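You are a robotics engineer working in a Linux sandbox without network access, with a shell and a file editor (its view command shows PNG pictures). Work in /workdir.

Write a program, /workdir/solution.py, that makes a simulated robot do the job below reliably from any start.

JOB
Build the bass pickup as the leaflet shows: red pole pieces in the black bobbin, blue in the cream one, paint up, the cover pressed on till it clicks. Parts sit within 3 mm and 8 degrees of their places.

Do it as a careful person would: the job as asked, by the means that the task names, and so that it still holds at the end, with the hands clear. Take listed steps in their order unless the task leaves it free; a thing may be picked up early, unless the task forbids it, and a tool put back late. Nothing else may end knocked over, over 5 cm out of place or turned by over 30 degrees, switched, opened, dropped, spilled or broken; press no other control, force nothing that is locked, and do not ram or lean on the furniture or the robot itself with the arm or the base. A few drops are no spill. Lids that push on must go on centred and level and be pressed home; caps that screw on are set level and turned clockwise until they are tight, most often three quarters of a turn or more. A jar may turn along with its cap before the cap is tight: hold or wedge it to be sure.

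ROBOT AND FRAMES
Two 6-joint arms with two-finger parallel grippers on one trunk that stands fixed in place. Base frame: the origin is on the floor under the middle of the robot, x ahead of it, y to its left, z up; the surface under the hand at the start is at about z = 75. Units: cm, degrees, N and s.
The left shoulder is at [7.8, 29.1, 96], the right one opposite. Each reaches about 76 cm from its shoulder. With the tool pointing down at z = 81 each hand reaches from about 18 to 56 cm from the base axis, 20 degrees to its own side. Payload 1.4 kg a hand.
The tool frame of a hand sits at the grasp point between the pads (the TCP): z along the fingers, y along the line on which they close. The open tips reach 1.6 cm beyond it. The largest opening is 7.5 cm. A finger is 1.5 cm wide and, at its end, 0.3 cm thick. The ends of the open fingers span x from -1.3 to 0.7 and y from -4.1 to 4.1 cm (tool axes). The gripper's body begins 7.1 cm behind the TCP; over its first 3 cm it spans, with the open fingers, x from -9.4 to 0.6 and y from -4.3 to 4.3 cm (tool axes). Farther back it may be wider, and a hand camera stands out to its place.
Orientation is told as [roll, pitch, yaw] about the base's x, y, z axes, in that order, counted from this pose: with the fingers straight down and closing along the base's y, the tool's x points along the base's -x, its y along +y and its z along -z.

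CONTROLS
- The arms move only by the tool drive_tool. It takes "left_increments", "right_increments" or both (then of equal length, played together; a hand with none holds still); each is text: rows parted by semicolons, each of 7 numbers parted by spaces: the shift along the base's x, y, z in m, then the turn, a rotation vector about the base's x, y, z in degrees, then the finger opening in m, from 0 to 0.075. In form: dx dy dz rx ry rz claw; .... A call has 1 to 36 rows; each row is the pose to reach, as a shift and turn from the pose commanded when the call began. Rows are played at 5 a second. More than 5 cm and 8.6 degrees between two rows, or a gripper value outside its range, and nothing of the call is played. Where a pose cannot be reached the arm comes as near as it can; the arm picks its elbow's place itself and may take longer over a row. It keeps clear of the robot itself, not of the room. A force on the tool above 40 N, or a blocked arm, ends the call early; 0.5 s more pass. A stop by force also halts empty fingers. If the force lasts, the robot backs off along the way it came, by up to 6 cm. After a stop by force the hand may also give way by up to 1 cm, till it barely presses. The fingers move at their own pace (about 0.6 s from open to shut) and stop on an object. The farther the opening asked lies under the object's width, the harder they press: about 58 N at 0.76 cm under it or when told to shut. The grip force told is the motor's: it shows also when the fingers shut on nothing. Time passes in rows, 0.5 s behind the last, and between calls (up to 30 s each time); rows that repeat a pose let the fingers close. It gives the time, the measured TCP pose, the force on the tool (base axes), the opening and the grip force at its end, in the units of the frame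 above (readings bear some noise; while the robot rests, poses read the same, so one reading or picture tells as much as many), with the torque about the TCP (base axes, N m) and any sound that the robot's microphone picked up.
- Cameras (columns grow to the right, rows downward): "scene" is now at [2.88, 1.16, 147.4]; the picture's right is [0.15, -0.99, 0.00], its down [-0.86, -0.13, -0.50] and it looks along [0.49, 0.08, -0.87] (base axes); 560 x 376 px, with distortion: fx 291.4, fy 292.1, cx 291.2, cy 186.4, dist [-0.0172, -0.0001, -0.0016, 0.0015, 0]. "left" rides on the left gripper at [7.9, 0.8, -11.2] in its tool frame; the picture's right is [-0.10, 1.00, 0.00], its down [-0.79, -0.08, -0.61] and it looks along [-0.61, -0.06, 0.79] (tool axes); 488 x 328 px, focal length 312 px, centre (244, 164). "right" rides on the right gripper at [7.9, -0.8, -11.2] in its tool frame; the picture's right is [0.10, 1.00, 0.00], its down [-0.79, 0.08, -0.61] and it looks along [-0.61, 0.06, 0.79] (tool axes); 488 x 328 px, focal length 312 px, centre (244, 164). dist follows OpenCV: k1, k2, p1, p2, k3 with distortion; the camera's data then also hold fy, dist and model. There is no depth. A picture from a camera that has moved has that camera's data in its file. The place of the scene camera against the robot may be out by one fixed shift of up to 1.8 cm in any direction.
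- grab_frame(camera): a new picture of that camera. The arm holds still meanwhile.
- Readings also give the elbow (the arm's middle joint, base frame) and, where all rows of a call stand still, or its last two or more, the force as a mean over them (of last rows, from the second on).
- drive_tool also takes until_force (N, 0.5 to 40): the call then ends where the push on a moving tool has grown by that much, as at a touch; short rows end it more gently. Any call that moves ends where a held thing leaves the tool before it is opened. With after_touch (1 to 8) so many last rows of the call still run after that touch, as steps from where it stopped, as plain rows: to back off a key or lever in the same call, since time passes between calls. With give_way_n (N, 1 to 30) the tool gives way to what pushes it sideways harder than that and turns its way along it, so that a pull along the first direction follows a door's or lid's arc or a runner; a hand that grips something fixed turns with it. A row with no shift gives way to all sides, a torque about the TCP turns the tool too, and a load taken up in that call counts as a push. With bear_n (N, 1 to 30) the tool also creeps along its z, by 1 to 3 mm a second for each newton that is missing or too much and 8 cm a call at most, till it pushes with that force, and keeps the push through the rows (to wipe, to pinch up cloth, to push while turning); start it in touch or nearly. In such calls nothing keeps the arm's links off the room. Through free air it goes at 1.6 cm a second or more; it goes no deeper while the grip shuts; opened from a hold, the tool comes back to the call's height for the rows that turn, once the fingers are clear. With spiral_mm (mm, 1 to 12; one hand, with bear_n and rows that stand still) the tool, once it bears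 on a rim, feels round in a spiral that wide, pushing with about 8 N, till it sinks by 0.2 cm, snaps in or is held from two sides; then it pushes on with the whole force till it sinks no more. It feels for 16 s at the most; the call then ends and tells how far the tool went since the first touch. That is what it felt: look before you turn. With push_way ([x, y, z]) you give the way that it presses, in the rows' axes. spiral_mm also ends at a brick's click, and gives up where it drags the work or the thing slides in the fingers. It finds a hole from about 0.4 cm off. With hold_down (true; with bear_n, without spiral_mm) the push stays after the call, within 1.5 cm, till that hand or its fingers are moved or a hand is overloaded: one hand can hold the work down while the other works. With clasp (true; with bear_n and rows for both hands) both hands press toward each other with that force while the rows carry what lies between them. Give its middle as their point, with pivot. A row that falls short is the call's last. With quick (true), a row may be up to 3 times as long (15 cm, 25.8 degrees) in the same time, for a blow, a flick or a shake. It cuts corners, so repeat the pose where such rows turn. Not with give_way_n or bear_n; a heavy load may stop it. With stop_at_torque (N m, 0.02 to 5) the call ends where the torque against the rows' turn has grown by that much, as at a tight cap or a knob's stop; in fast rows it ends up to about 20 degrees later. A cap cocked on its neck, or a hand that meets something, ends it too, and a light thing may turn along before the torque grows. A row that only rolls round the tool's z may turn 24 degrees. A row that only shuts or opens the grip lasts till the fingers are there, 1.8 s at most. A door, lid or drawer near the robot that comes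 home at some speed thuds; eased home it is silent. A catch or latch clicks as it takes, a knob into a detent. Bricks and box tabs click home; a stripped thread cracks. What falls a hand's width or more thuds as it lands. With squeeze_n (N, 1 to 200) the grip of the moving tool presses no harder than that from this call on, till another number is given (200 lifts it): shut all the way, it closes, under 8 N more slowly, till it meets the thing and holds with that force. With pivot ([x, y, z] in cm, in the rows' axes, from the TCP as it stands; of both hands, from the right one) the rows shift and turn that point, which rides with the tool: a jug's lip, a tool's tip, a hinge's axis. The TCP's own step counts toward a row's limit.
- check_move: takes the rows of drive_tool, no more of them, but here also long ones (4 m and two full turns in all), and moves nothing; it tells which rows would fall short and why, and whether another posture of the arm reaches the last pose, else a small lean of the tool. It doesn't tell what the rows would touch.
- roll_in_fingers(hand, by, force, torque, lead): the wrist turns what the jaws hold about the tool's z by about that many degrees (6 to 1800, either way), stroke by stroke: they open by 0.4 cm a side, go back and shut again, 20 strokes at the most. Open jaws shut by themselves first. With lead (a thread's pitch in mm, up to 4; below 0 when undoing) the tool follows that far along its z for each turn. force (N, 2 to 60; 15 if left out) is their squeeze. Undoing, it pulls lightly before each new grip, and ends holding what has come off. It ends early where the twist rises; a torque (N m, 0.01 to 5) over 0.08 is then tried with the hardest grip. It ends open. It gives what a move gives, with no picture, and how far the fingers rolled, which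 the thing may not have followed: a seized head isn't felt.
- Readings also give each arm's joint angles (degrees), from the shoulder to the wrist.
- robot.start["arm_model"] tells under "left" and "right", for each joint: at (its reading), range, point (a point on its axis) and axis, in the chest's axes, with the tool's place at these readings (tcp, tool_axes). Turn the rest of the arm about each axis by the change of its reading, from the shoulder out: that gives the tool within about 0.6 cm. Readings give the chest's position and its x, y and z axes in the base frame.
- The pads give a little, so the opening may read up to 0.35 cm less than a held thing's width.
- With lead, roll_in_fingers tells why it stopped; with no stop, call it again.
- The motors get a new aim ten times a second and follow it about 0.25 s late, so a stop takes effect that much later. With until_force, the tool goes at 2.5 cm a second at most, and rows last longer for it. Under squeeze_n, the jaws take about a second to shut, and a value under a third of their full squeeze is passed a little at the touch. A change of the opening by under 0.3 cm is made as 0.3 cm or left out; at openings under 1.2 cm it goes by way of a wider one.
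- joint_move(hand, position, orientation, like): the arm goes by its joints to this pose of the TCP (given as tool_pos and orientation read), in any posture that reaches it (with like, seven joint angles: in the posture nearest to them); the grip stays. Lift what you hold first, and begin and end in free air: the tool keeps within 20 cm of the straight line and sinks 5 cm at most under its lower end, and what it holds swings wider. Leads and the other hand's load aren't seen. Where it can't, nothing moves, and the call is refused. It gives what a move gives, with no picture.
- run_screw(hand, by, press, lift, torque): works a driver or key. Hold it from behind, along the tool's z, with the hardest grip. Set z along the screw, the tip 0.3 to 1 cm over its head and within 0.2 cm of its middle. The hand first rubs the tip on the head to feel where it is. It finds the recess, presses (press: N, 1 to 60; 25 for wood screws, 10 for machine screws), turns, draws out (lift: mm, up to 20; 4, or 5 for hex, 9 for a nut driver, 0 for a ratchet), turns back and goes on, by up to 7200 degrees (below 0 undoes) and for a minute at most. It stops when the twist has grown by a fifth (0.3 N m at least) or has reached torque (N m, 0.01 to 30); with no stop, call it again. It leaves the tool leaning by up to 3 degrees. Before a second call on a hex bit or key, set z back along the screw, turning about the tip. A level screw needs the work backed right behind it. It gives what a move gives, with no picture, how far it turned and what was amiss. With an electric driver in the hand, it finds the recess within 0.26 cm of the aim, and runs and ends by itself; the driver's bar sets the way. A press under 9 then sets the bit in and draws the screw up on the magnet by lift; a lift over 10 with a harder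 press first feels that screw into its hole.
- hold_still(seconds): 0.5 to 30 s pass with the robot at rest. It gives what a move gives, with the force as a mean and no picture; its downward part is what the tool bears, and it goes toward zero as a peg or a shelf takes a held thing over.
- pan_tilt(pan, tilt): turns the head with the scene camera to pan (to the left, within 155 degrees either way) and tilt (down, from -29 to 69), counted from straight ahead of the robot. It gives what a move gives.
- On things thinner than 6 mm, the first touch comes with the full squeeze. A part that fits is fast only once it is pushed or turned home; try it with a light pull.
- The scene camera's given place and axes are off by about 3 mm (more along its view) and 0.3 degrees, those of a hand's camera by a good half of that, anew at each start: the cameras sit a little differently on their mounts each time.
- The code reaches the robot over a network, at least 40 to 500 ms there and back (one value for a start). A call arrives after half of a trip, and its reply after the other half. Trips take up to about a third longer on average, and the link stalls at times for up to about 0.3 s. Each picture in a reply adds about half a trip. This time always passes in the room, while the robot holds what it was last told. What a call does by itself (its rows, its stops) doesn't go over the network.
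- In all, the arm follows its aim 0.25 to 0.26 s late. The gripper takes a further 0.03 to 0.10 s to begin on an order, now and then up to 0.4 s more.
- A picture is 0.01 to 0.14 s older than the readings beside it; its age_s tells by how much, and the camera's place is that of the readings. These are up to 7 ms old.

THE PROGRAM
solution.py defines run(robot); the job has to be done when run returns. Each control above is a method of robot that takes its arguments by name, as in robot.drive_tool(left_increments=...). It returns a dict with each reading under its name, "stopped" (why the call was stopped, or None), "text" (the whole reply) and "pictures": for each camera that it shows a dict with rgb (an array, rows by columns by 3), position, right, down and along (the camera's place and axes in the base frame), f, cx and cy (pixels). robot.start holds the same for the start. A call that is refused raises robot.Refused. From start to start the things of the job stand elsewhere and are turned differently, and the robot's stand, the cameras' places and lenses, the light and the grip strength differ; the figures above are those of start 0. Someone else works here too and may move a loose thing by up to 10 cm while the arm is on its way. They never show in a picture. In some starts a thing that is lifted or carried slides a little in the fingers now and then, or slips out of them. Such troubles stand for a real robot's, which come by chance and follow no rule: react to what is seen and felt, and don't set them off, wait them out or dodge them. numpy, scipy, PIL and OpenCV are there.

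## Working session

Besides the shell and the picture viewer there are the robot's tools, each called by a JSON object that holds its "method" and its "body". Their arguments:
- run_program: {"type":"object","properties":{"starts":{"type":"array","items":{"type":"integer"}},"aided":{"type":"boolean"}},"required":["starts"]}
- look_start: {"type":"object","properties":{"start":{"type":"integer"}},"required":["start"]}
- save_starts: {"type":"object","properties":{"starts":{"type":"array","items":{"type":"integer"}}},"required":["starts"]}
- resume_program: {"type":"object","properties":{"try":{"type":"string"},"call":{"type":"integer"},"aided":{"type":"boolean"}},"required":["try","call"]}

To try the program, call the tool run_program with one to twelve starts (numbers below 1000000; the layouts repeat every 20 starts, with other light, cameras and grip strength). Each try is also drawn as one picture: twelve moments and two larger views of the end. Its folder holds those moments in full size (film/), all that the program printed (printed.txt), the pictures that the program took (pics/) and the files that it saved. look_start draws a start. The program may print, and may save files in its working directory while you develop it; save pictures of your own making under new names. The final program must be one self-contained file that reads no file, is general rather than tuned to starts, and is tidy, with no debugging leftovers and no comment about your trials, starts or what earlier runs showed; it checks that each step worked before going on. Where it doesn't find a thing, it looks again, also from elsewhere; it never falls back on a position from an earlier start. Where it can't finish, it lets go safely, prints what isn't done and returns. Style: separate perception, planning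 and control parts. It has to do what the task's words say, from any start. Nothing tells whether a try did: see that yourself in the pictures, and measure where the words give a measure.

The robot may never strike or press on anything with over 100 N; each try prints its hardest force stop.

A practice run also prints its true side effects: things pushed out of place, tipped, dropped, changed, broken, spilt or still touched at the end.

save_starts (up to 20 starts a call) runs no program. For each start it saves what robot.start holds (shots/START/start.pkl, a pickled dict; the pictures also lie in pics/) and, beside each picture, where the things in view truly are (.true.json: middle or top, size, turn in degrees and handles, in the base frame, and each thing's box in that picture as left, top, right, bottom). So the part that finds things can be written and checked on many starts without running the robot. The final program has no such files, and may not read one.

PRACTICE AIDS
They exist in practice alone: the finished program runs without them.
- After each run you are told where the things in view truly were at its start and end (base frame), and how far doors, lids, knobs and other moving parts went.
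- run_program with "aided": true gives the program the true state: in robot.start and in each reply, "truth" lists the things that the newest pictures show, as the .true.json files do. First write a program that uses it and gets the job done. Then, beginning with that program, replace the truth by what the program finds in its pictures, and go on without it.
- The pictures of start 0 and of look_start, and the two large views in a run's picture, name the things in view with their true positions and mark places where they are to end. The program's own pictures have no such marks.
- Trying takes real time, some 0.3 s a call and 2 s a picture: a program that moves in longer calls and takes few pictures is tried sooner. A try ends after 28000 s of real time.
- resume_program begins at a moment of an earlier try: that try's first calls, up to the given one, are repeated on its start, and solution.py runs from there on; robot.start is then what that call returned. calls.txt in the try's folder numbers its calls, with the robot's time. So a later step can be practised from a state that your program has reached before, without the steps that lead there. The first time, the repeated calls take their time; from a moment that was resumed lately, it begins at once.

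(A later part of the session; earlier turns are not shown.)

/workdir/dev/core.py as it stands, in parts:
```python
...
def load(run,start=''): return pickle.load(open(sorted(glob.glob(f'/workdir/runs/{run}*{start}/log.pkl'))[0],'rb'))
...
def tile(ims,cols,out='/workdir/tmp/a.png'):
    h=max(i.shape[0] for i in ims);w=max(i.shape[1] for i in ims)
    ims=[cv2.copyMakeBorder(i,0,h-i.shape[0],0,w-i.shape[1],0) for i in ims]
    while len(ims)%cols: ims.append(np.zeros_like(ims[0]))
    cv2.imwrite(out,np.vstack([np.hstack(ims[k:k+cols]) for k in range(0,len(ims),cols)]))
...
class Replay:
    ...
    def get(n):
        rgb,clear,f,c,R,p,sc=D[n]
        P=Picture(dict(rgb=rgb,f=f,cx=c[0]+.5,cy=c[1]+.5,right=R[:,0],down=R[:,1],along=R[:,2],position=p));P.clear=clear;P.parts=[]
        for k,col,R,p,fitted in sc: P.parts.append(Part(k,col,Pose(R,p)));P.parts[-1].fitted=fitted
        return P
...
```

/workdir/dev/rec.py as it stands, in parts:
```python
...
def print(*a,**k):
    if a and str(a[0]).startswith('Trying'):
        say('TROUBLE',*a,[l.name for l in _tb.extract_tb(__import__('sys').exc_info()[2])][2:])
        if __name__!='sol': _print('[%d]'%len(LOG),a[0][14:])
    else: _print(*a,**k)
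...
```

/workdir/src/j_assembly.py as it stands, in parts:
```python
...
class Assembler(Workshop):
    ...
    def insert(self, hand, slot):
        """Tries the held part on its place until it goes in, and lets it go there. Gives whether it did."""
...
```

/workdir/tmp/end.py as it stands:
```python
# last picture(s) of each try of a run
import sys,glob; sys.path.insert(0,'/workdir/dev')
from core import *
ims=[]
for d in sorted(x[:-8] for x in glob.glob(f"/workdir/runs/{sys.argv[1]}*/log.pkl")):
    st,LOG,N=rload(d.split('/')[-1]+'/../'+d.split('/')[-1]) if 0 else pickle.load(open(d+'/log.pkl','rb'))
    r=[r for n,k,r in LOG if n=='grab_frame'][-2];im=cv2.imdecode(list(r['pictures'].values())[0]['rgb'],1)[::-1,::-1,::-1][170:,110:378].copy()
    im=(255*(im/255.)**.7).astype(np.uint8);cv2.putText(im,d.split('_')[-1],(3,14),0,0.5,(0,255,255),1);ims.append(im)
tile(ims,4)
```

{"method": "run_program", "body": {"starts": [215,214,200,201,202,206,208,211,212,213,217,218]}}

```text
start 215: the program ran to its end; ended at 986 s after 450 calls; force stops 0; side effects: none; picture: runs/038_start215/film.png
truly, at the start (base frame, cm): wound bobbin middle [61.5, 22.0, 76.7], turned -160.0 degrees; pole piece middle [54.8, 20.3, 77.0], turned -27.0 degrees; pole piece middle [48.1, 27.1, 76.1], turned 110.0 degrees; pole piece middle [56.9, 13.6, 77.0], turned -124.0 degrees; pole piece middle [56.1, 9.7, 77.0], turned 117.0 degrees; wound bobbin middle [47.5, 21.9, 76.6], turned 155.0 degrees; pole piece middle [60.8, -4.2, 75.5], turned -90.0 degrees; pole piece middle [42.6, -29.2, 75.5], turned 179.0 degrees; pole piece middle [37.4, -13.7, 76.1], turned 132.0 degrees; pole piece middle [37.5, -19.9, 75.5], turned 90.0 degrees; pickup cover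 middle [51.1, -29.9, 76.8], turned 34.0 degrees; pickup baseplate middle [49.2, -2.0, 76.9], turned -90.0 degrees; pickup work board middle [49.2, -2.0, 75.9], turned -90.0 degrees; pickup leaflet middle [70.0, -11.0, 88.1], turned -90.0 degrees
truly, at the end (base frame, cm): wound bobbin middle [50.4, -2.0, 76.8], turned 90.0 degrees; pole piece middle [50.4, -2.9, 77.3], turned -52.0 degrees; pole piece middle [50.4, -4.8, 77.3], turned 77.0 degrees; wound bobbin middle [48.0, -2.1, 76.8], turned 90.0 degrees; pole piece middle [48.0, -4.9, 77.3], turned -86.0 degrees; pole piece middle [48.1, -1.1, 77.3], turned -68.0 degrees; pole piece middle [48.0, 0.8, 77.3], turned 142.0 degrees; pole piece middle [48.0, -3.0, 77.3], turned -88.0 degrees; pickup cover middle [49.2, -2.0, 77.3], turned 91.0 degrees
truly, parts that move: adding machine total key slides from 0 (shut) to 3 (open) mm: -0 at the start, -0 to -0 on the way, -0 at the end; adding machine zero key slides from 0 (shut) to 3 (open) mm: -0 at the start, -0 to -0 on the way, -0 at the end
[399] the black cover isn't where it was.
The pickup is built.

start 214: the program ran to its end; ended at 868 s after 408 calls; force stops 0; side effects: none; picture: runs/038_start214/film.png
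truly, at the start (base frame, cm): wound bobbin middle [42.8, 15.2, 76.6], turned -13.0 degrees; pole piece middle [25.8, 12.6, 77.0], turned -144.0 degrees; pole piece middle [41.0, 22.7, 77.0], turned -158.0 degrees; pole piece middle [25.1, -0.7, 77.0], turned 117.0 degrees; wound bobbin middle [35.0, 14.5, 76.6], turned -90.0 degrees; pole piece middle [31.9, -29.2, 75.5], turned 176.0 degrees; pole piece middle [23.9, -17.9, 77.0], turned -85.0 degrees; pole piece middle [22.5, -26.3, 75.5], turned -90.0 degrees; pole piece middle [31.3, -32.5, 76.1], turned 55.0 degrees; pickup cover middle [38.2, -18.5, 77.0], turned -90.0 degrees; pickup baseplate middle [34.2, -2.0, 76.9], turned -90.0 degrees; pickup work board middle [34.2, -2.0, 75.9], turned -90.0 degrees; paper roll middle [52.5, 15.5, 77.8], turned 180.0 degrees; pickup leaflet middle [55.7, -11.4, 88.1], turned -90.0 degrees; staple strip middle [53.0, 24.0, 75.5], turned -90.0 degrees; pencil middle [59.0, 32.5, 75.3], turned -90.0 degrees
truly, at the end (base frame, cm): wound bobbin middle [35.4, -2.0, 76.8], turned -90.0 degrees; pole piece middle [35.4, -1.0, 77.3], turned -179.0 degrees; pole piece middle [35.4, -4.8, 77.3], turned 11.0 degrees; pole piece middle [35.4, -2.9, 77.3], turned 135.0 degrees; pole piece middle [35.4, 0.8, 77.3], turned 98.0 degrees; wound bobbin middle [33.0, -2.1, 76.8], turned -90.0 degrees; pole piece middle [33.0, -1.1, 77.3], turned -42.0 degrees; pole piece middle [33.0, -4.9, 77.3], turned 143.0 degrees; pickup cover middle [34.2, -2.0, 77.3], turned -90.0 degrees; label cassette middle [57.0, 47.0, 77.4], turned -90.0 degrees; staple strip middle [53.0, 24.0, 75.5], turned -90.0 degrees; pencil middle [59.0, 39.7, 75.3], turned -90.0 degrees; pencil middle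 [59.0, 37.3, 75.3], turned -90.0 degrees; letter middle [56.8, -50.0, 75.2], turned -178.0 degrees; letter middle [56.8, -50.0, 75.1], turned 180.0 degrees; pencil middle [59.0, 34.9, 75.3], turned -90.0 degrees
truly, parts that move: adding machine total key slides from 0 (shut) to 3 (open) mm: -0 at the start, -0 to -0 on the way, -0 at the end; adding machine zero key slides from 0 (shut) to 3 (open) mm: -0 at the start, -0 to -0 on the way, -0 at the end
The pickup is built.

start 200: the program ran to its end; ended at 662 s after 328 calls; force stops 0; side effects: none; picture: runs/038_start200/film.png
truly, at the start (base frame, cm): wound bobbin middle [29.4, 22.7, 76.6], turned -90.0 degrees; pole piece middle [41.4, 26.6, 76.1], turned -142.0 degrees; pole piece middle [24.2, 14.9, 77.0], turned -175.0 degrees; wound bobbin middle [23.1, 37.5, 76.2], turned 108.0 degrees; pole piece middle [31.6, -19.3, 76.1], turned -46.0 degrees; pole piece middle [23.4, 9.0, 77.0], turned 75.0 degrees; pickup cover middle [33.2, -8.5, 77.0], turned -90.0 degrees; pickup baseplate middle [29.2, 8.0, 76.9], turned -90.0 degrees; paper roll middle [47.5, 25.5, 77.8], turned 180.0 degrees; pickup work board middle [29.2, 8.0, 75.9], turned -90.0 degrees; pickup leaflet middle [49.6, -0.4, 88.1], turned -92.0 degrees; staple strip middle [48.0, 34.0, 75.5], turned -90.0 degrees; pencil middle [54.0, 42.5, 75.3], turned -90.0 degrees; pencil middle [54.0, 44.9, 75.3], turned -90.0 degrees; pencil middle [54.0, 47.3, 75.3], turned -90.0 degrees; pencil middle [54.0, 49.7, 75.3], turned -90.0 degrees
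truly, at the end (base frame, cm): wound bobbin middle [30.4, 8.0, 76.8], turned -90.0 degrees; pole piece middle [30.4, 10.9, 77.3], turned 36.0 degrees; pole piece middle [30.4, 5.1, 77.3], turned 24.0 degrees; pole piece middle [30.4, 7.0, 77.3], turned 75.0 degrees; pole piece middle [30.4, 9.0, 77.3], turned 154.0 degrees; wound bobbin middle [28.0, 8.0, 76.8], turned 90.0 degrees; pole piece middle [28.0, 10.8, 77.3], turned -22.0 degrees; pole piece middle [28.0, 7.0, 77.3], turned 48.0 degrees; pole piece middle [28.0, 5.2, 77.3], turned 20.0 degrees; pole piece middle [28.0, 8.9, 77.3], turned -41.0 degrees; pickup cover middle [29.2, 8.0, 77.3], turned -90.0 degrees; staple strip middle [48.0, 34.0, 75.5], turned -90.0 degrees; paper roll middle [47.5, 25.5, 77.8], turned 180.0 degrees; letter middle [51.8, -40.0, 75.2], turned -178.0 degrees; letter middle [51.8, -40.0, 75.1], turned 180.0 degrees; label cassette middle [52.0, 57.0, 77.4], turned -90.0 degrees
truly, parts that move: adding machine plus key slides from 0 (shut) to 3 (open) mm: -0 at the start, -0 to -0 on the way, -0 at the end; adding machine total key slides from 0 (shut) to 3 (open) mm: -0 at the start, -0 to -0 on the way, -0 at the end; adding machine zero key slides from 0 (shut) to 3 (open) mm: -0 at the start, -0 to -0 on the way, -0 at the end
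[48] the black bobbin isn't where it was.
The pickup is built.

start 201: the program ran to its end; ended at 851 s after 423 calls; force stops 0; side effects: none; picture: runs/038_start201/film.png
truly, at the start (base frame, cm): wound bobbin middle [44.4, 26.4, 76.3], turned -98.0 degrees; pole piece middle [51.2, 26.3, 76.1], turned -39.0 degrees; pole piece middle [53.8, 21.5, 77.0], turned 98.0 degrees; pole piece middle [40.3, 17.2, 77.0], turned 171.0 degrees; pole piece middle [59.1, 2.5, 77.0], turned 28.0 degrees; wound bobbin middle [50.0, 14.5, 76.6], turned -90.0 degrees; pole piece middle [38.8, -9.5, 77.0], turned -16.0 degrees; pole piece middle [37.6, -3.8, 75.5], turned 87.0 degrees; pole piece middle [43.5, -31.9, 76.1], turned 131.0 degrees; pole piece middle [60.8, -11.5, 75.5], turned 88.0 degrees; pickup cover middle [53.2, -18.5, 77.0], turned -90.0 degrees; pickup baseplate middle [49.2, -2.0, 76.9], turned -90.0 degrees; pickup work board middle [49.2, -2.0, 75.9], turned -90.0 degrees; pickup leaflet middle [70.0, -11.0, 88.1], turned -90.0 degrees
truly, at the end (base frame, cm): wound bobbin middle [50.4, -2.0, 76.8], turned 90.0 degrees; pole piece middle [50.4, -4.8, 77.3], turned -72.0 degrees; pole piece middle [50.4, -2.9, 77.3], turned 71.0 degrees; pole piece middle [50.4, -1.0, 77.3], turned 156.0 degrees; pole piece middle [50.3, 0.9, 77.3], turned 53.0 degrees; wound bobbin middle [48.0, -2.0, 76.8], turned -90.0 degrees; pole piece middle [48.0, -2.9, 77.3], turned 135.0 degrees; pickup cover middle [49.2, -2.0, 77.3], turned -90.0 degrees
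truly, parts that move: adding machine plus key slides from 0 (shut) to 3 (open) mm: -0 at the start, -0 to -0 on the way, -0 at the end; adding machine minus key slides from 0 (shut) to 3 (open) mm: -0 at the start, -0 to -0 on the way, -0 at the end; hole punch chad tray slides from 0 (shut) to 120 (open) mm: 0 at the start, 0 to 0 on the way, 0 at the end
[46] the black bobbin isn't where it was.
The pickup is built.

start 202: the program ran to its end; ended at 987 s after 415 calls; force stops 0; side effects: none; picture: runs/038_start202/film.png
truly, at the start (base frame, cm): wound bobbin middle [51.0, 26.4, 76.3], turned -109.0 degrees; pole piece middle [33.9, 35.4, 76.1], turned -56.0 degrees; pole piece middle [29.9, 28.2, 77.0], turned 33.0 degrees; pole piece middle [27.8, 30.6, 76.1], turned 81.0 degrees; pole piece middle [46.0, 13.1, 77.0], turned -21.0 degrees; wound bobbin middle [39.7, 33.0, 76.6], turned -101.0 degrees; pole piece middle [49.3, -15.6, 77.0], turned 41.0 degrees; pole piece middle [36.6, -16.2, 77.0], turned 101.0 degrees; pole piece middle [27.6, -11.4, 75.5], turned 82.0 degrees; pole piece middle [33.8, -20.9, 76.1], turned 81.0 degrees; pickup cover middle [43.2, -8.5, 77.0], turned -90.0 degrees; pickup baseplate middle [39.2, 8.0, 76.9], turned -90.0 degrees; pickup work board middle [39.2, 8.0, 75.9], turned -90.0 degrees; paper roll middle [57.5, 25.5, 77.8], turned 180.0 degrees; staple strip middle [58.0, 34.0, 75.5], turned -90.0 degrees; pickup leaflet middle [60.4, -1.3, 88.1], turned -91.0 degrees
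truly, at the end (base frame, cm): wound bobbin middle [40.4, 8.0, 76.8], turned -90.0 degrees; pole piece middle [40.4, 7.0, 77.3], turned 156.0 degrees; pole piece middle [40.4, 5.1, 77.3], turned -43.0 degrees; pole piece middle [40.4, 8.9, 77.3], turned 5.0 degrees; pole piece middle [40.4, 10.8, 77.3], turned -23.0 degrees; wound bobbin middle [38.0, 8.0, 76.8], turned 90.0 degrees; pole piece middle [38.0, 9.0, 77.3], turned 103.0 degrees; pole piece middle [38.0, 7.1, 77.3], turned 157.0 degrees; pole piece middle [38.0, 5.1, 77.3], turned -97.0 degrees; pole piece middle [38.0, 10.9, 77.3], turned 112.0 degrees; pickup cover middle [39.2, 8.0, 77.3], turned -90.0 degrees; wad of receipts middle [43.0, -72.0, 75.4], turned -76.0 degrees; staple strip middle [58.0, 34.0, 75.5], turned -90.0 degrees; tax form middle [33.5, -77.0, 75.6], its own corners [[17.1, -71.0, 73.5], [23.6, -91.6, 75.1], [50.1, -83.0, 75.8], [43.4, -62.4, 75.8]], 100% lying open
truly, parts that move: adding machine plus key slides from 0 (shut) to 3 (open) mm: -0 at the start, -0 to -0 on the way, -0 at the end; adding machine five key slides from 0 (shut) to 3 (open) mm: -0 at the start, -0 to -0 on the way, -0 at the end
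[43] no free way for the left hand.
The pickup is built.

start 206: the program ran to its end; ended at 837 s after 382 calls; force stops 0; side effects: none; picture: runs/038_start206/film.png
truly, at the start (base frame, cm): wound bobbin middle [44.4, 20.2, 76.6], turned -172.0 degrees; pole piece middle [52.3, 26.5, 77.0], turned 173.0 degrees; pole piece middle [32.9, 18.5, 76.1], turned 111.0 degrees; pole piece middle [35.9, 26.8, 77.0], turned 56.0 degrees; pole piece middle [49.6, 9.9, 77.0], turned -72.0 degrees; wound bobbin middle [42.0, 33.7, 75.6], turned 170.0 degrees; pole piece middle [47.1, -24.5, 75.5], turned -179.0 degrees; pole piece middle [35.1, -25.3, 76.1], turned -46.0 degrees; pole piece middle [32.5, -14.9, 76.1], turned 113.0 degrees; pole piece middle [34.6, -21.7, 77.0], turned 144.0 degrees; pickup cover middle [48.2, -13.5, 77.0], turned -90.0 degrees; pickup baseplate middle [44.2, 3.0, 76.9], turned -90.0 degrees; pickup work board middle [44.2, 3.0, 75.9], turned -90.0 degrees; paper roll middle [62.5, 20.5, 77.8], turned 180.0 degrees; staple strip middle [63.0, 29.0, 75.5], turned -90.0 degrees; tax form middle [38.5, -82.0, 75.6], its own corners [[22.1, -76.0, 73.5], [28.6, -96.6, 75.1], [55.1, -88.0, 75.8], [48.4, -67.4, 75.8]], 100% lying open
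truly, at the end (base frame, cm): wound bobbin middle [45.4, 3.0, 76.8], turned 90.0 degrees; pole piece middle [45.4, 0.2, 77.3], turned 137.0 degrees; pole piece middle [45.4, 5.9, 77.3], turned 73.0 degrees; pole piece middle [45.4, 2.1, 77.3], turned -51.0 degrees; pole piece middle [45.4, 4.0, 77.3], turned -67.0 degrees; wound bobbin middle [43.0, 3.0, 76.8], turned 90.0 degrees; pole piece middle [43.1, 0.2, 77.3], turned 103.0 degrees; pole piece middle [43.0, 5.9, 77.3], turned -12.0 degrees; pole piece middle [43.0, 2.1, 77.3], turned 154.0 degrees; pole piece middle [43.0, 4.0, 77.3], turned -175.0 degrees; pickup cover middle [44.2, 3.0, 77.3], turned -90.0 degrees
truly, parts that move: adding machine total key slides from 0 (shut) to 3 (open) mm: -0 at the start, -0 to -0 on the way, -0 at the end; adding machine zero key slides from 0 (shut) to 3 (open) mm: -0 at the start, -0 to -0 on the way, -0 at the end
The pickup is built.

start 208: the program ran to its end; ended at 905 s after 403 calls; force stops 0; side effects: none; picture: runs/038_start208/film.png
truly, at the start (base frame, cm): wound bobbin middle [38.0, 24.8, 75.6], turned 136.0 degrees; pole piece middle [35.8, 9.1, 77.0], turned -45.0 degrees; pole piece middle [36.5, 14.5, 77.0], turned 158.0 degrees; pole piece middle [51.2, 18.0, 77.0], turned -87.0 degrees; pole piece middle [32.5, -1.8, 76.1], turned 125.0 degrees; wound bobbin middle [46.1, 13.4, 76.6], turned 59.0 degrees; pole piece middle [38.4, -18.1, 77.0], turned -90.0 degrees; pole piece middle [40.0, -30.5, 77.0], turned 65.0 degrees; pole piece middle [55.8, -25.0, 75.5], turned 91.0 degrees; pole piece middle [36.7, -32.1, 77.0], turned 115.0 degrees; pickup cover middle [48.2, -23.5, 77.0], turned -90.0 degrees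; pickup baseplate middle [44.2, -7.0, 76.9], turned -90.0 degrees; pickup work board middle [44.2, -7.0, 75.9], turned -90.0 degrees; pickup leaflet middle [65.0, -16.0, 88.1], turned -90.0 degrees; label cassette middle [67.0, 42.0, 77.4], turned -90.0 degrees
truly, at the end (base frame, cm): wound bobbin middle [45.4, -7.0, 76.8], turned 90.0 degrees; pole piece middle [45.4, -6.1, 77.3], turned -36.0 degrees; pole piece middle [45.3, -4.1, 77.3], turned 115.0 degrees; pole piece middle [45.4, -8.0, 77.3], turned 137.0 degrees; wound bobbin middle [43.0, -7.1, 76.8], turned -90.0 degrees; pole piece middle [43.1, -8.0, 77.3], turned 2.0 degrees; pole piece middle [43.0, -6.1, 77.3], turned -147.0 degrees; pickup cover middle [44.2, -7.0, 77.3], turned -90.0 degrees
truly, parts that move: adding machine nine key slides from 0 (shut) to 3 (open) mm: -0 at the start, -0 to -0 on the way, -0 at the end; adding machine seven key slides from 0 (shut) to 3 (open) mm: -0 at the start, -0 to -0 on the way, -0 at the end; adding machine eight key slides from 0 (shut) to 3 (open) mm: -0 at the start, -0 to -0 on the way, -0 at the end
The pickup is built.

start 211: the program ran to its end; ended at 850 s after 420 calls; force stops 0; side effects: none; picture: runs/038_start211/film.png
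truly, at the start (base frame, cm): wound bobbin middle [35.5, 23.4, 76.6], turned -15.0 degrees; pole piece middle [31.8, 32.3, 76.1], turned -90.0 degrees; pole piece middle [36.7, 27.7, 77.0], turned -170.0 degrees; pole piece middle [23.9, 22.7, 77.0], turned -132.0 degrees; pole piece middle [23.2, 12.5, 76.1], turned 98.0 degrees; wound bobbin middle [45.7, 19.5, 76.2], turned -94.0 degrees; pole piece middle [24.1, -6.3, 77.0], turned -75.0 degrees; pole piece middle [44.6, -19.1, 77.0], turned 69.0 degrees; pole piece middle [22.8, -18.5, 76.1], turned -167.0 degrees; pole piece middle [22.6, -14.7, 75.5], turned 90.0 degrees; pickup cover middle [31.4, -27.0, 76.6], turned -27.0 degrees; pickup baseplate middle [34.2, 3.0, 76.9], turned -90.0 degrees; pickup work board middle [34.2, 3.0, 75.9], turned -90.0 degrees; paper roll middle [52.5, 20.5, 77.8], turned 180.0 degrees; pickup leaflet middle [56.0, -8.7, 88.1], turned -90.0 degrees; staple strip middle [53.0, 29.0, 75.5], turned -90.0 degrees
truly, at the end (base frame, cm): wound bobbin middle [35.4, 3.0, 76.8], turned -90.0 degrees; pole piece middle [35.4, 2.0, 77.3], turned -168.0 degrees; pole piece middle [35.4, 0.1, 77.3], turned 120.0 degrees; pole piece middle [35.4, 3.9, 77.3], turned -177.0 degrees; pole piece middle [35.4, 5.8, 77.3], turned 74.0 degrees; wound bobbin middle [33.0, 2.9, 76.8], turned 90.0 degrees; pole piece middle [33.0, 3.9, 77.3], turned -33.0 degrees; pole piece middle [33.0, 5.8, 77.3], turned 121.0 degrees; pole piece middle [33.0, 2.0, 77.3], turned -135.0 degrees; pole piece middle [33.0, 0.1, 77.3], turned -50.0 degrees; pickup cover middle [34.2, 3.0, 77.3], turned 90.0 degrees; staple strip middle [53.0, 29.0, 75.5], turned -90.0 degrees; letter middle [56.8, -45.0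, 75.2], turned -178.0 degrees; letter middle [56.8, -45.0, 75.1], turned 180.0 degrees; label cassette middle [57.0, 52.0, 77.4], turned -90.0 degrees; paper roll middle [52.5, 20.5, 77.8], turned 180.0 degrees
truly, parts that move: adding machine zero key slides from 0 (shut) to 3 (open) mm: -0 at the start, -0 to -0 on the way, -0 at the end; adding machine one key slides from 0 (shut) to 3 (open) mm: -0 at the start, -0 to -0 on the way, -0 at the end
The pickup is built.

start 212: the program ran to its end; ended at 620 s after 323 calls; force stops 0; side effects: none; picture: runs/038_start212/film.png
truly, at the start (base frame, cm): wound bobbin middle [46.4, 24.2, 76.1], turned 96.0 degrees; pole piece middle [23.9, 24.3, 77.0], turned -81.0 degrees; pole piece middle [34.2, 32.9, 76.1], turned 130.0 degrees; pole piece middle [27.2, 27.0, 77.0], turned -16.0 degrees; pole piece middle [27.0, 9.7, 77.0], turned -144.0 degrees; wound bobbin middle [27.3, 36.0, 75.6], turned 57.0 degrees; pole piece middle [25.2, -21.2, 77.0], turned 164.0 degrees; pole piece middle [22.6, -0.7, 76.1], turned 49.0 degrees; pole piece middle [43.4, -21.5, 77.0], turned -20.0 degrees; pole piece middle [44.4, 0.0, 77.0], turned 175.0 degrees; pickup cover middle [34.2, -26.7, 76.6], turned -97.0 degrees; pickup baseplate middle [34.2, 3.0, 76.9], turned -90.0 degrees; pickup work board middle [34.2, 3.0, 75.9], turned -90.0 degrees; pickup leaflet middle [55.7, -10.5, 88.1], turned -93.0 degrees; paper roll middle [52.5, 20.5, 77.8], turned 180.0 degrees; adding machine zero key middle [67.9, -20.1, 78.1], slid to -0.0 (shut 0.0, open 0.3)
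truly, at the end (base frame, cm): wound bobbin middle [35.5, 3.0, 76.8], turned -90.0 degrees; pole piece middle [35.5, 3.9, 77.3], turned -101.0 degrees; pole piece middle [35.5, 0.1, 77.3], turned 80.0 degrees; pole piece middle [35.5, 2.0, 77.3], turned -79.0 degrees; pole piece middle [35.5, 5.8, 77.3], turned -170.0 degrees; wound bobbin middle [33.1, 2.9, 76.8], turned -90.0 degrees; pole piece middle [33.0, 3.9, 77.3], turned -123.0 degrees; pole piece middle [33.1, 0.1, 77.3], turned 82.0 degrees; pole piece middle [33.1, 5.8, 77.3], turned -40.0 degrees; pole piece middle [33.1, 2.0, 77.3], turned -127.0 degrees; pickup cover middle [34.2, 3.0, 77.3], turned -90.0 degrees; staple strip middle [53.0, 29.0, 75.5], turned -90.0 degrees; label cassette middle [57.0, 52.0, 77.4], turned -90.0 degrees; paper roll middle [52.5, 20.5, 77.8], turned 180.0 degrees; pencil middle [59.0, 42.3, 75.3], turned -90.0 degrees; pencil middle [59.0, 39.9, 75.3], turned -90.0 degrees
truly, parts that move: adding machine zero key slides from 0 (shut) to 3 (open) mm: -0 at the start, -0 to -0 on the way, -0 at the end; adding machine total key slides from 0 (shut) to 3 (open) mm: -0 at the start, -0 to -0 on the way, -0 at the end; adding machine one key slides from 0 (shut) to 3 (open) mm: -0 at the start, -0 to -0 on the way, -0 at the end; adding machine three key slides from 0 (shut) to 3 (open) mm: -0 at the start, -0 to -0 on the way, -0 at the end
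The pickup is built.

start 213: the program ran to its end; ended at 594 s after 316 calls; force stops 0; side effects: none; picture: runs/038_start213/film.png
truly, at the start (base frame, cm): wound bobbin middle [36.7, 31.8, 76.2], turned 94.0 degrees; pole piece middle [30.1, 28.6, 77.0], turned -95.0 degrees; pole piece middle [43.1, 18.5, 77.0], turned 50.0 degrees; pole piece middle [36.2, 19.0, 77.0], turned 150.0 degrees; pole piece middle [42.8, 13.7, 77.0], turned -88.0 degrees; wound bobbin middle [41.0, 23.6, 76.6], turned -168.0 degrees; pole piece middle [26.9, -22.5, 77.0], turned -141.0 degrees; pole piece middle [41.6, -21.5, 77.0], turned -19.0 degrees; pole piece middle [28.4, -26.2, 76.1], turned -142.0 degrees; pole piece middle [38.5, -20.5, 77.0], turned -161.0 degrees; pickup cover middle [38.2, -13.5, 77.0], turned -90.0 degrees; pickup baseplate middle [34.2, 3.0, 76.9], turned -90.0 degrees; pickup work board middle [34.2, 3.0, 75.9], turned -90.0 degrees; paper roll middle [52.5, 20.5, 77.8], turned 180.0 degrees; pickup leaflet middle [55.6, -7.2, 88.1], turned -89.0 degrees; staple strip middle [53.0, 29.0, 75.5], turned -90.0 degrees
truly, at the end (base frame, cm): wound bobbin middle [35.4, 3.0, 76.8], turned -90.0 degrees; pole piece middle [35.4, 0.2, 77.3], turned -152.0 degrees; pole piece middle [35.4, 4.0, 77.3], turned -51.0 degrees; pole piece middle [35.4, 2.1, 77.3], turned 97.0 degrees; pole piece middle [35.4, 5.9, 77.3], turned -89.0 degrees; wound bobbin middle [33.0, 3.0, 76.8], turned 90.0 degrees; pole piece middle [33.0, 4.0, 77.3], turned -98.0 degrees; pole piece middle [33.0, 0.1, 77.3], turned -13.0 degrees; pole piece middle [33.0, 5.9, 77.3], turned -55.0 degrees; pole piece middle [33.0, 2.1, 77.3], turned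 -98.0 degrees; pickup cover middle [34.2, 3.0, 77.3], turned -90.0 degrees; staple strip middle [53.0, 29.0, 75.5], turned -90.0 degrees; label cassette middle [57.0, 52.0, 77.4], turned -90.0 degrees; letter middle [56.8, -45.0, 75.2], turned -178.0 degrees; letter middle [56.8, -45.0, 75.1], turned -180.0 degrees; paper roll middle [52.5, 20.5, 77.8], turned 180.0 degrees
truly, parts that move: adding machine total key slides from 0 (shut) to 3 (open) mm: -0 at the start, -0 to -0 on the way, -0 at the end; adding machine zero key slides from 0 (shut) to 3 (open) mm: -0 at the start, -0 to -0 on the way, -0 at the end
The pickup is built.

start 217: the program ran to its end; ended at 730 s after 367 calls; force stops 0; side effects: none; picture: runs/038_start217/film.png
truly, at the start (base frame, cm): wound bobbin middle [41.8, 29.1, 75.6], turned -41.0 degrees; pole piece middle [57.2, 10.2, 76.1], turned 51.0 degrees; pole piece middle [53.2, 17.0, 77.0], turned -133.0 degrees; pole piece middle [34.7, 7.9, 77.0], turned 22.0 degrees; pole piece middle [50.6, -5.6, 77.0], turned 123.0 degrees; wound bobbin middle [46.6, 10.2, 76.6], turned 25.0 degrees; pole piece middle [46.8, -34.1, 75.5], turned -180.0 degrees; pole piece middle [43.9, -36.1, 76.1], turned 110.0 degrees; pole piece middle [33.2, -19.7, 76.1], turned 35.0 degrees; pole piece middle [34.3, -35.5, 76.1], turned -142.0 degrees; pickup cover middle [48.2, -23.5, 77.0], turned -90.0 degrees; pickup baseplate middle [44.2, -7.0, 76.9], turned -90.0 degrees; pickup work board middle [44.2, -7.0, 75.9], turned -90.0 degrees; pickup leaflet middle [65.0, -16.0, 88.1], turned -90.0 degrees
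truly, at the end (base frame, cm): wound bobbin middle [45.4, -7.0, 76.8], turned -90.0 degrees; pole piece middle [45.3, -6.0, 77.3], turned 34.0 degrees; pole piece middle [45.3, -9.8, 77.3], turned -163.0 degrees; pole piece middle [45.4, -7.9, 77.3], turned 154.0 degrees; wound bobbin middle [43.0, -7.0, 76.8], turned -90.0 degrees; pole piece middle [43.0, -9.8, 77.3], turned -150.0 degrees; pole piece middle [43.0, -4.1, 77.3], turned 151.0 degrees; pickup cover middle [44.2, -7.0, 77.3], turned -90.0 degrees
truly, parts that move: adding machine plus key slides from 0 (shut) to 3 (open) mm: -0 at the start, -0 to -0 on the way, -0 at the end; adding machine seven key slides from 0 (shut) to 3 (open) mm: -0 at the start, -0 to -0 on the way, -0 at the end; adding machine eight key slides from 0 (shut) to 3 (open) mm: -0 at the start, -0 to -0 on the way, -0 at the end
The pickup is built.

start 218: the program ran to its end; ended at 786 s after 426 calls; force stops 0; side effects: none; picture: runs/038_start218/film.png
truly, at the start (base frame, cm): wound bobbin middle [40.5, 10.8, 76.6], turned 11.0 degrees; pole piece middle [53.1, 7.0, 76.1], turned 108.0 degrees; pole piece middle [51.8, 14.9, 76.1], turned -92.0 degrees; pole piece middle [27.7, 17.6, 76.1], turned -135.0 degrees; pole piece middle [38.1, 2.6, 77.0], turned -4.0 degrees; wound bobbin middle [39.8, 19.5, 76.4], turned -166.0 degrees; pole piece middle [27.5, -33.1, 76.1], turned 155.0 degrees; pole piece middle [27.1, -29.3, 76.1], turned 39.0 degrees; pole piece middle [27.3, -23.3, 76.1], turned 26.0 degrees; pole piece middle [29.9, -34.6, 76.1], turned -12.0 degrees; pickup cover middle [43.2, -23.5, 77.0], turned -90.0 degrees; pickup baseplate middle [39.2, -7.0, 76.9],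 turned -90.0 degrees; pickup work board middle [39.2, -7.0, 75.9], turned -90.0 degrees; pickup leaflet middle [59.4, -15.0, 88.1], turned -90.0 degrees; label cassette middle [62.0, 42.0, 77.4], turned -90.0 degrees; parcel middle [59.2, 62.0, 78.5], turned -90.0 degrees
truly, at the end (base frame, cm): pole piece middle [40.4, -9.9, 77.3], turned -124.0 degrees; pole piece middle [40.4, -8.0, 77.3], turned -1.0 degrees; pole piece middle [38.0, -9.9, 77.3], turned 101.0 degrees; pole piece middle [38.0, -8.0, 77.3], turned 124.0 degrees; pickup cover middle [39.2, -7.0, 77.3], turned -90.0 degrees; label cassette middle [62.0, 42.0, 77.4], turned -90.0 degrees; pickup baseplate middle [39.2, -7.0, 76.9], turned -90.0 degrees
truly, parts that move: adding machine minus key slides from 0 (shut) to 3 (open) mm: -0 at the start, -0 to -0 on the way, -0 at the end; adding machine four key slides from 0 (shut) to 3 (open) mm: -0 at the start, -0 to -0 on the way, -0 at the end; adding machine five key slides from 0 (shut) to 3 (open) mm: -0 at the start, -0 to -0 on the way, -0 at the end
[307] the right hand was stopped: stopped in row 12 (right hand): the held thing left the tool; the commanded pose is now the measured one.
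The pickup is built.
```

```bash
cd /workdir; python3 tmp/end.py 038; awk -F'[][]' '$2>=38 && $2<=60' runs/038_start202/say.txt | cut -c1-200; echo; awk -F'[][]' '$2>=295 && $2<=360' runs/038_start218/say.txt | grep -v "in place\|found"| cut -c1-170; grep -c "PECK" runs/038*/say.txt
```

```text
[42] found black cover [  4.04 -16.51   1.05] 0 0.89
[42] found cream bobbin [ 0.53 25.03  0.6 ] 0 0.72
[42] found black bobbin [11.86 18.47  0.27] 17 0.65
[42] found red pole [6.86 5.16 1.05] 0 0.95
[42] found red pole [-9.32 20.2   1.05] 0 0.89
[42] found red pole [-5.3  27.48  0.05] 0 0.87
[42] found red pole [-11.4   22.62   0.05] 0 0.85
[42] found blue pole [ 10.19 -23.62   1.05] 0 0.91
[42] found blue pole [ -2.57 -24.25   1.05] 0 0.89
[42] found blue pole [ -5.36 -28.96   0.05] 0 0.84
[42] found blue pole [-11.63 -19.45  -0.53] 90 0.8
[42] PLAN black bobbin [11.86 18.47  0.27] left 62.73 yaw 69 pitch -4 roll 10 2.95
[43] TROUBLE Trying again: no free way for the left hand. ['fetch', 'pick', 'travel']
[50] inspected black bobbin [11.74 18.18  0.22] [-0.12 -0.29 -0.04] 15 [0.27 0.   0.96] 0.54
[50] PLAN black bobbin [11.74 18.18  0.22] left 46.58 yaw -109 pitch -5 roll -8 2.95
[53] track [ 1.   2.5 -0.3 -0.2 -0.1 -0.3] 146 181 0
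[55] track [-0.2 -0.4 -1.  -0.   0.2  0.1] 139 191 0
[55] pick error [-1.19 -0.71 -0.07] lag 2.32 thrust 0.9

[297] PLAN black cover [  4.02 -16.51   1.05] right 1.6 yaw 90 pitch 0 roll 0 7.2
[300] track [ 0.1 -0.1  0.9  0.2 -0.   0.1] 249 253 0
[302] track [ 0.  -0.1 -0.1  0.  -0.  -0. ] 247 253 0
[302] pick error [ 0.54 -0.3  -0.99] lag 2.1 thrust 0.1
[304] grasp SLID [-0.6 -0.1 -2.   0.3 -0.1  0.1] 214 225 0 118 135 [-0.6 -0.1 -2.   0.3 -0.1  0.1]
[307] TROUBLE Trying again: the right hand was stopped: stopped in row 12 (right hand): the held thing left the tool; the commanded pose is now the measured one. ['fetch'
[338] LOOK 118 267 [-0.5  0.1  1.5  0.1 -0.2  0. ]
[352] PLAN black cover [ 0.9  -0.46  2.34] right 51.12 yaw 89 pitch -6 roll 14 7.2
[355] track [ 0.4  0.5  1.3  0.1 -0.1 -0.2] 234 253 0
[357] track [-0.3  0.2 -1.3  0.1  0.3 -0.1] 237 253 0
[357] pick error [ 2.08 -1.8   0.28] lag 2.3 thrust 0.7
[359] track [ 0.2 -1.1 -0.2  0.   0.1 -0. ] 235 253 0
[359] pick error [ 1.02 -0.91 -0.14] lag 2.06 thrust 1.2
runs/038_start200/say.txt:13
runs/038_start201/say.txt:14
runs/038_start202/say.txt:16
runs/038_start206/say.txt:11
runs/038_start208/say.txt:21
runs/038_start211/say.txt:13
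runs/038_start212/say.txt:13
runs/038_start213/say.txt:12
runs/038_start214/say.txt:11
runs/038_start215/say.txt:13
runs/038_start217/say.txt:13
runs/038_start218/say.txt:14
```

View /workdir/tmp/a.png

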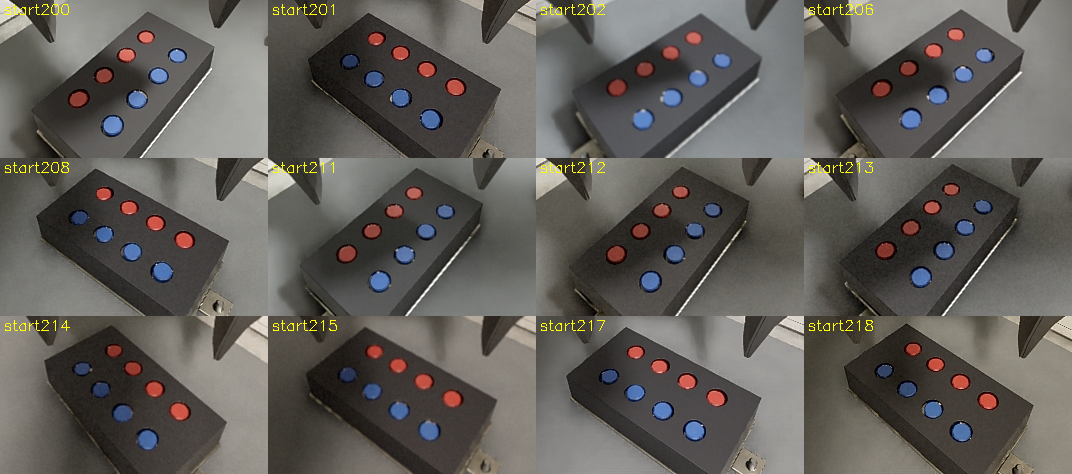

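```bash
cd /workdir; cp -r src bak/src_c10c; python3 - <<'E'
import glob,json,cv2,numpy as np,sys
sys.path.insert(0,'dev')
from core import tile
ims=[]
for s in range(20):
    fs=glob.glob(f'shots/{s}/pics/*scene.png')
    if not fs: print('no',s);continue
    t=json.load(open(fs[0][:-4]+'.true.json'))
    t=t if isinstance(t,list) else t.get('things',t)
    b=[x for x in t if 'leaflet' in str(x.get('name',x))]
    im=cv2.imread(fs[0])[:,:,::-1]
    if not b: print('no leaflet',s);continue
    l,tp,r,bt=b[0]['box']
    c=cv2.getRectSubPix(np.ascontiguousarray(im),(104,64),(l+(r-l)*0.68,tp+(bt-tp)*0.78))
    c=cv2.resize(c,None,fx=2.5,fy=2.5,interpolation=cv2.INTER_CUBIC);cv2.putText(c,str(s),(3,14),0,0.5,(0,160,0),1);ims.append(c)
tile(ims,4)
E
```

```text
no leaflet 16
```

View /workdir/tmp/a.png

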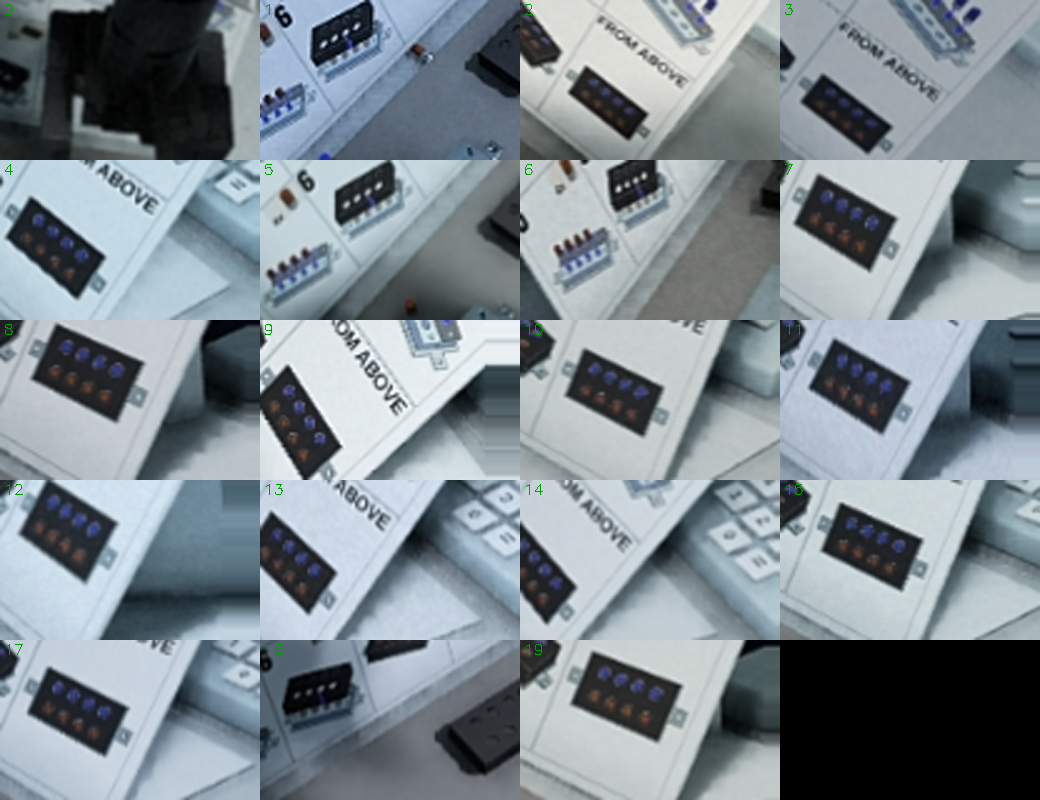

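```bash
cd /workdir; python3 dev/final.py solution.py; python3 -m py_compile solution.py; cp solution.py bak/final_c10.py; sha1sum solution.py; sed -n 1,45p solution.py; echo ...; grep -n "#" solution.py | grep -v "# ====" | cut -c1-150; grep -n "open(\|pickle\|truth\|print(" solution.py
```

```text
unused ['run']
attrs never read set()
leftovers ['extra'] 2478 lines
618813d83b5f1abbe532b4e23af1b471e4c658ad  solution.py
"""Builds the bass pickup: two bobbins on the baseplate, eight pole pieces, and the cover.

The arms' readings are several millimetres off, so everything is measured with the hand cameras
against the work board, by fitting the edges of known shapes to the pictures.

    Geometry, shapes   poses, the arms' kinematics, the parts' dimensions
    Perception         edge fitting, calibration of the arms, the scene, finding the parts
    Planning           grips, places and ways; nothing in it moves the robot
    Control            moving a hand, looking, picking, inserting and pressing
    The job            the leaflet's steps, their checks, and recovery

Lengths are in cm and forces in N.
"""

import contextlib
import copy
import functools
import itertools
import re
from dataclasses import dataclass

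import cv2
import numpy as np
from scipy import ndimage, optimize
from scipy.spatial.transform import Rotation


class Trouble(Exception):
    """A step could not be done as planned."""


# ======================================================================================
# Geometry
# ======================================================================================

EX, EY, EZ = np.eye(3)
TOOL_DOWN = np.diag([-1.0, 1.0, -1.0])


def unit(v):
    return np.asarray(v, float) / np.linalg.norm(v)


def turn(vector):
    """Rotation matrix of a rotation vector (radians)."""
...
33:# Geometry
183:# Shapes of the parts (cm). A part's origin is the middle of its top face, its y runs
184:# along its length; the board's origin is on its top face, under the baseplate's middle.
303:# One finger in the tool frame, with y counted outward from its gripping face.
305:TIP_REACH = (0.58, 0.88)  # from TIP to the pad's corners toward the camera and away from it
324:# Perception: pictures and edge fitting
609:# Perception: where the hands truly are
786:# The scene: what stands where
911:# Room kept free for the leaning leaflet, and for the other things on the desk behind the board.
1023:# Perception: finding the parts
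1319:    faced = min(1, 2.2 * (1 - unit(middle - eye) @ part.pose.R[:, 2]))  # seen from the bare end, paint looks grey
1332:        edges = edges[edges.points[:, 2] > -PAINT_LONG - 0.01]  # bare metal mirrors what is near it
1372:        if part.kind == "bobbin":  # it may also sit just as low with a pin in a bore
1382:# Planning: grips, places and ways
1388:    openings: tuple  # of the fingers on the way to the part, best first
1389:    release: float   # of the fingers when they let go of it
1390:    depth: float     # of the finger tips below its top
1391:    rim: float       # above its place, where it lands if it is off
1392:    push: float      # below the rim, to try whether it goes in
1393:    entered: float   # below the rim, where it seems to have gone in
1394:    capture: float   # how far off it may be and still go in
1395:    squeeze: float   # of the fingers (N)
1396:    nearer: float    # by which it is aimed toward the camera, which sees only its near end well
1436:# The robot stops a move that brings this outline of a hand into its deck, or near its arm's foot or upper arm.
1498:    # Ways, as their cost and how far they bow from the straight line; None moves the joints evenly.
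1753:# Control: one hand
1773:    STIFFNESS = 10.0  # N for each cm of lag
1919:# Control: getting about and looking
1925:    # Views of the left half, as x and y of the point in view, distance, yaw and pitch.
2081:# Control: handling the parts
2234:                hand.grasp, part.pose = grasp, hand.pose @ grasp  # unpushed, it can't have slid
2304:# The job
2453:                    print(f"Backing off: {trouble}.")
2465:                print(f"Trying again: {trouble}.")
2473:        print("Not done: " + ", ".join(undone) + "." if undone else "The pickup is built.")
```

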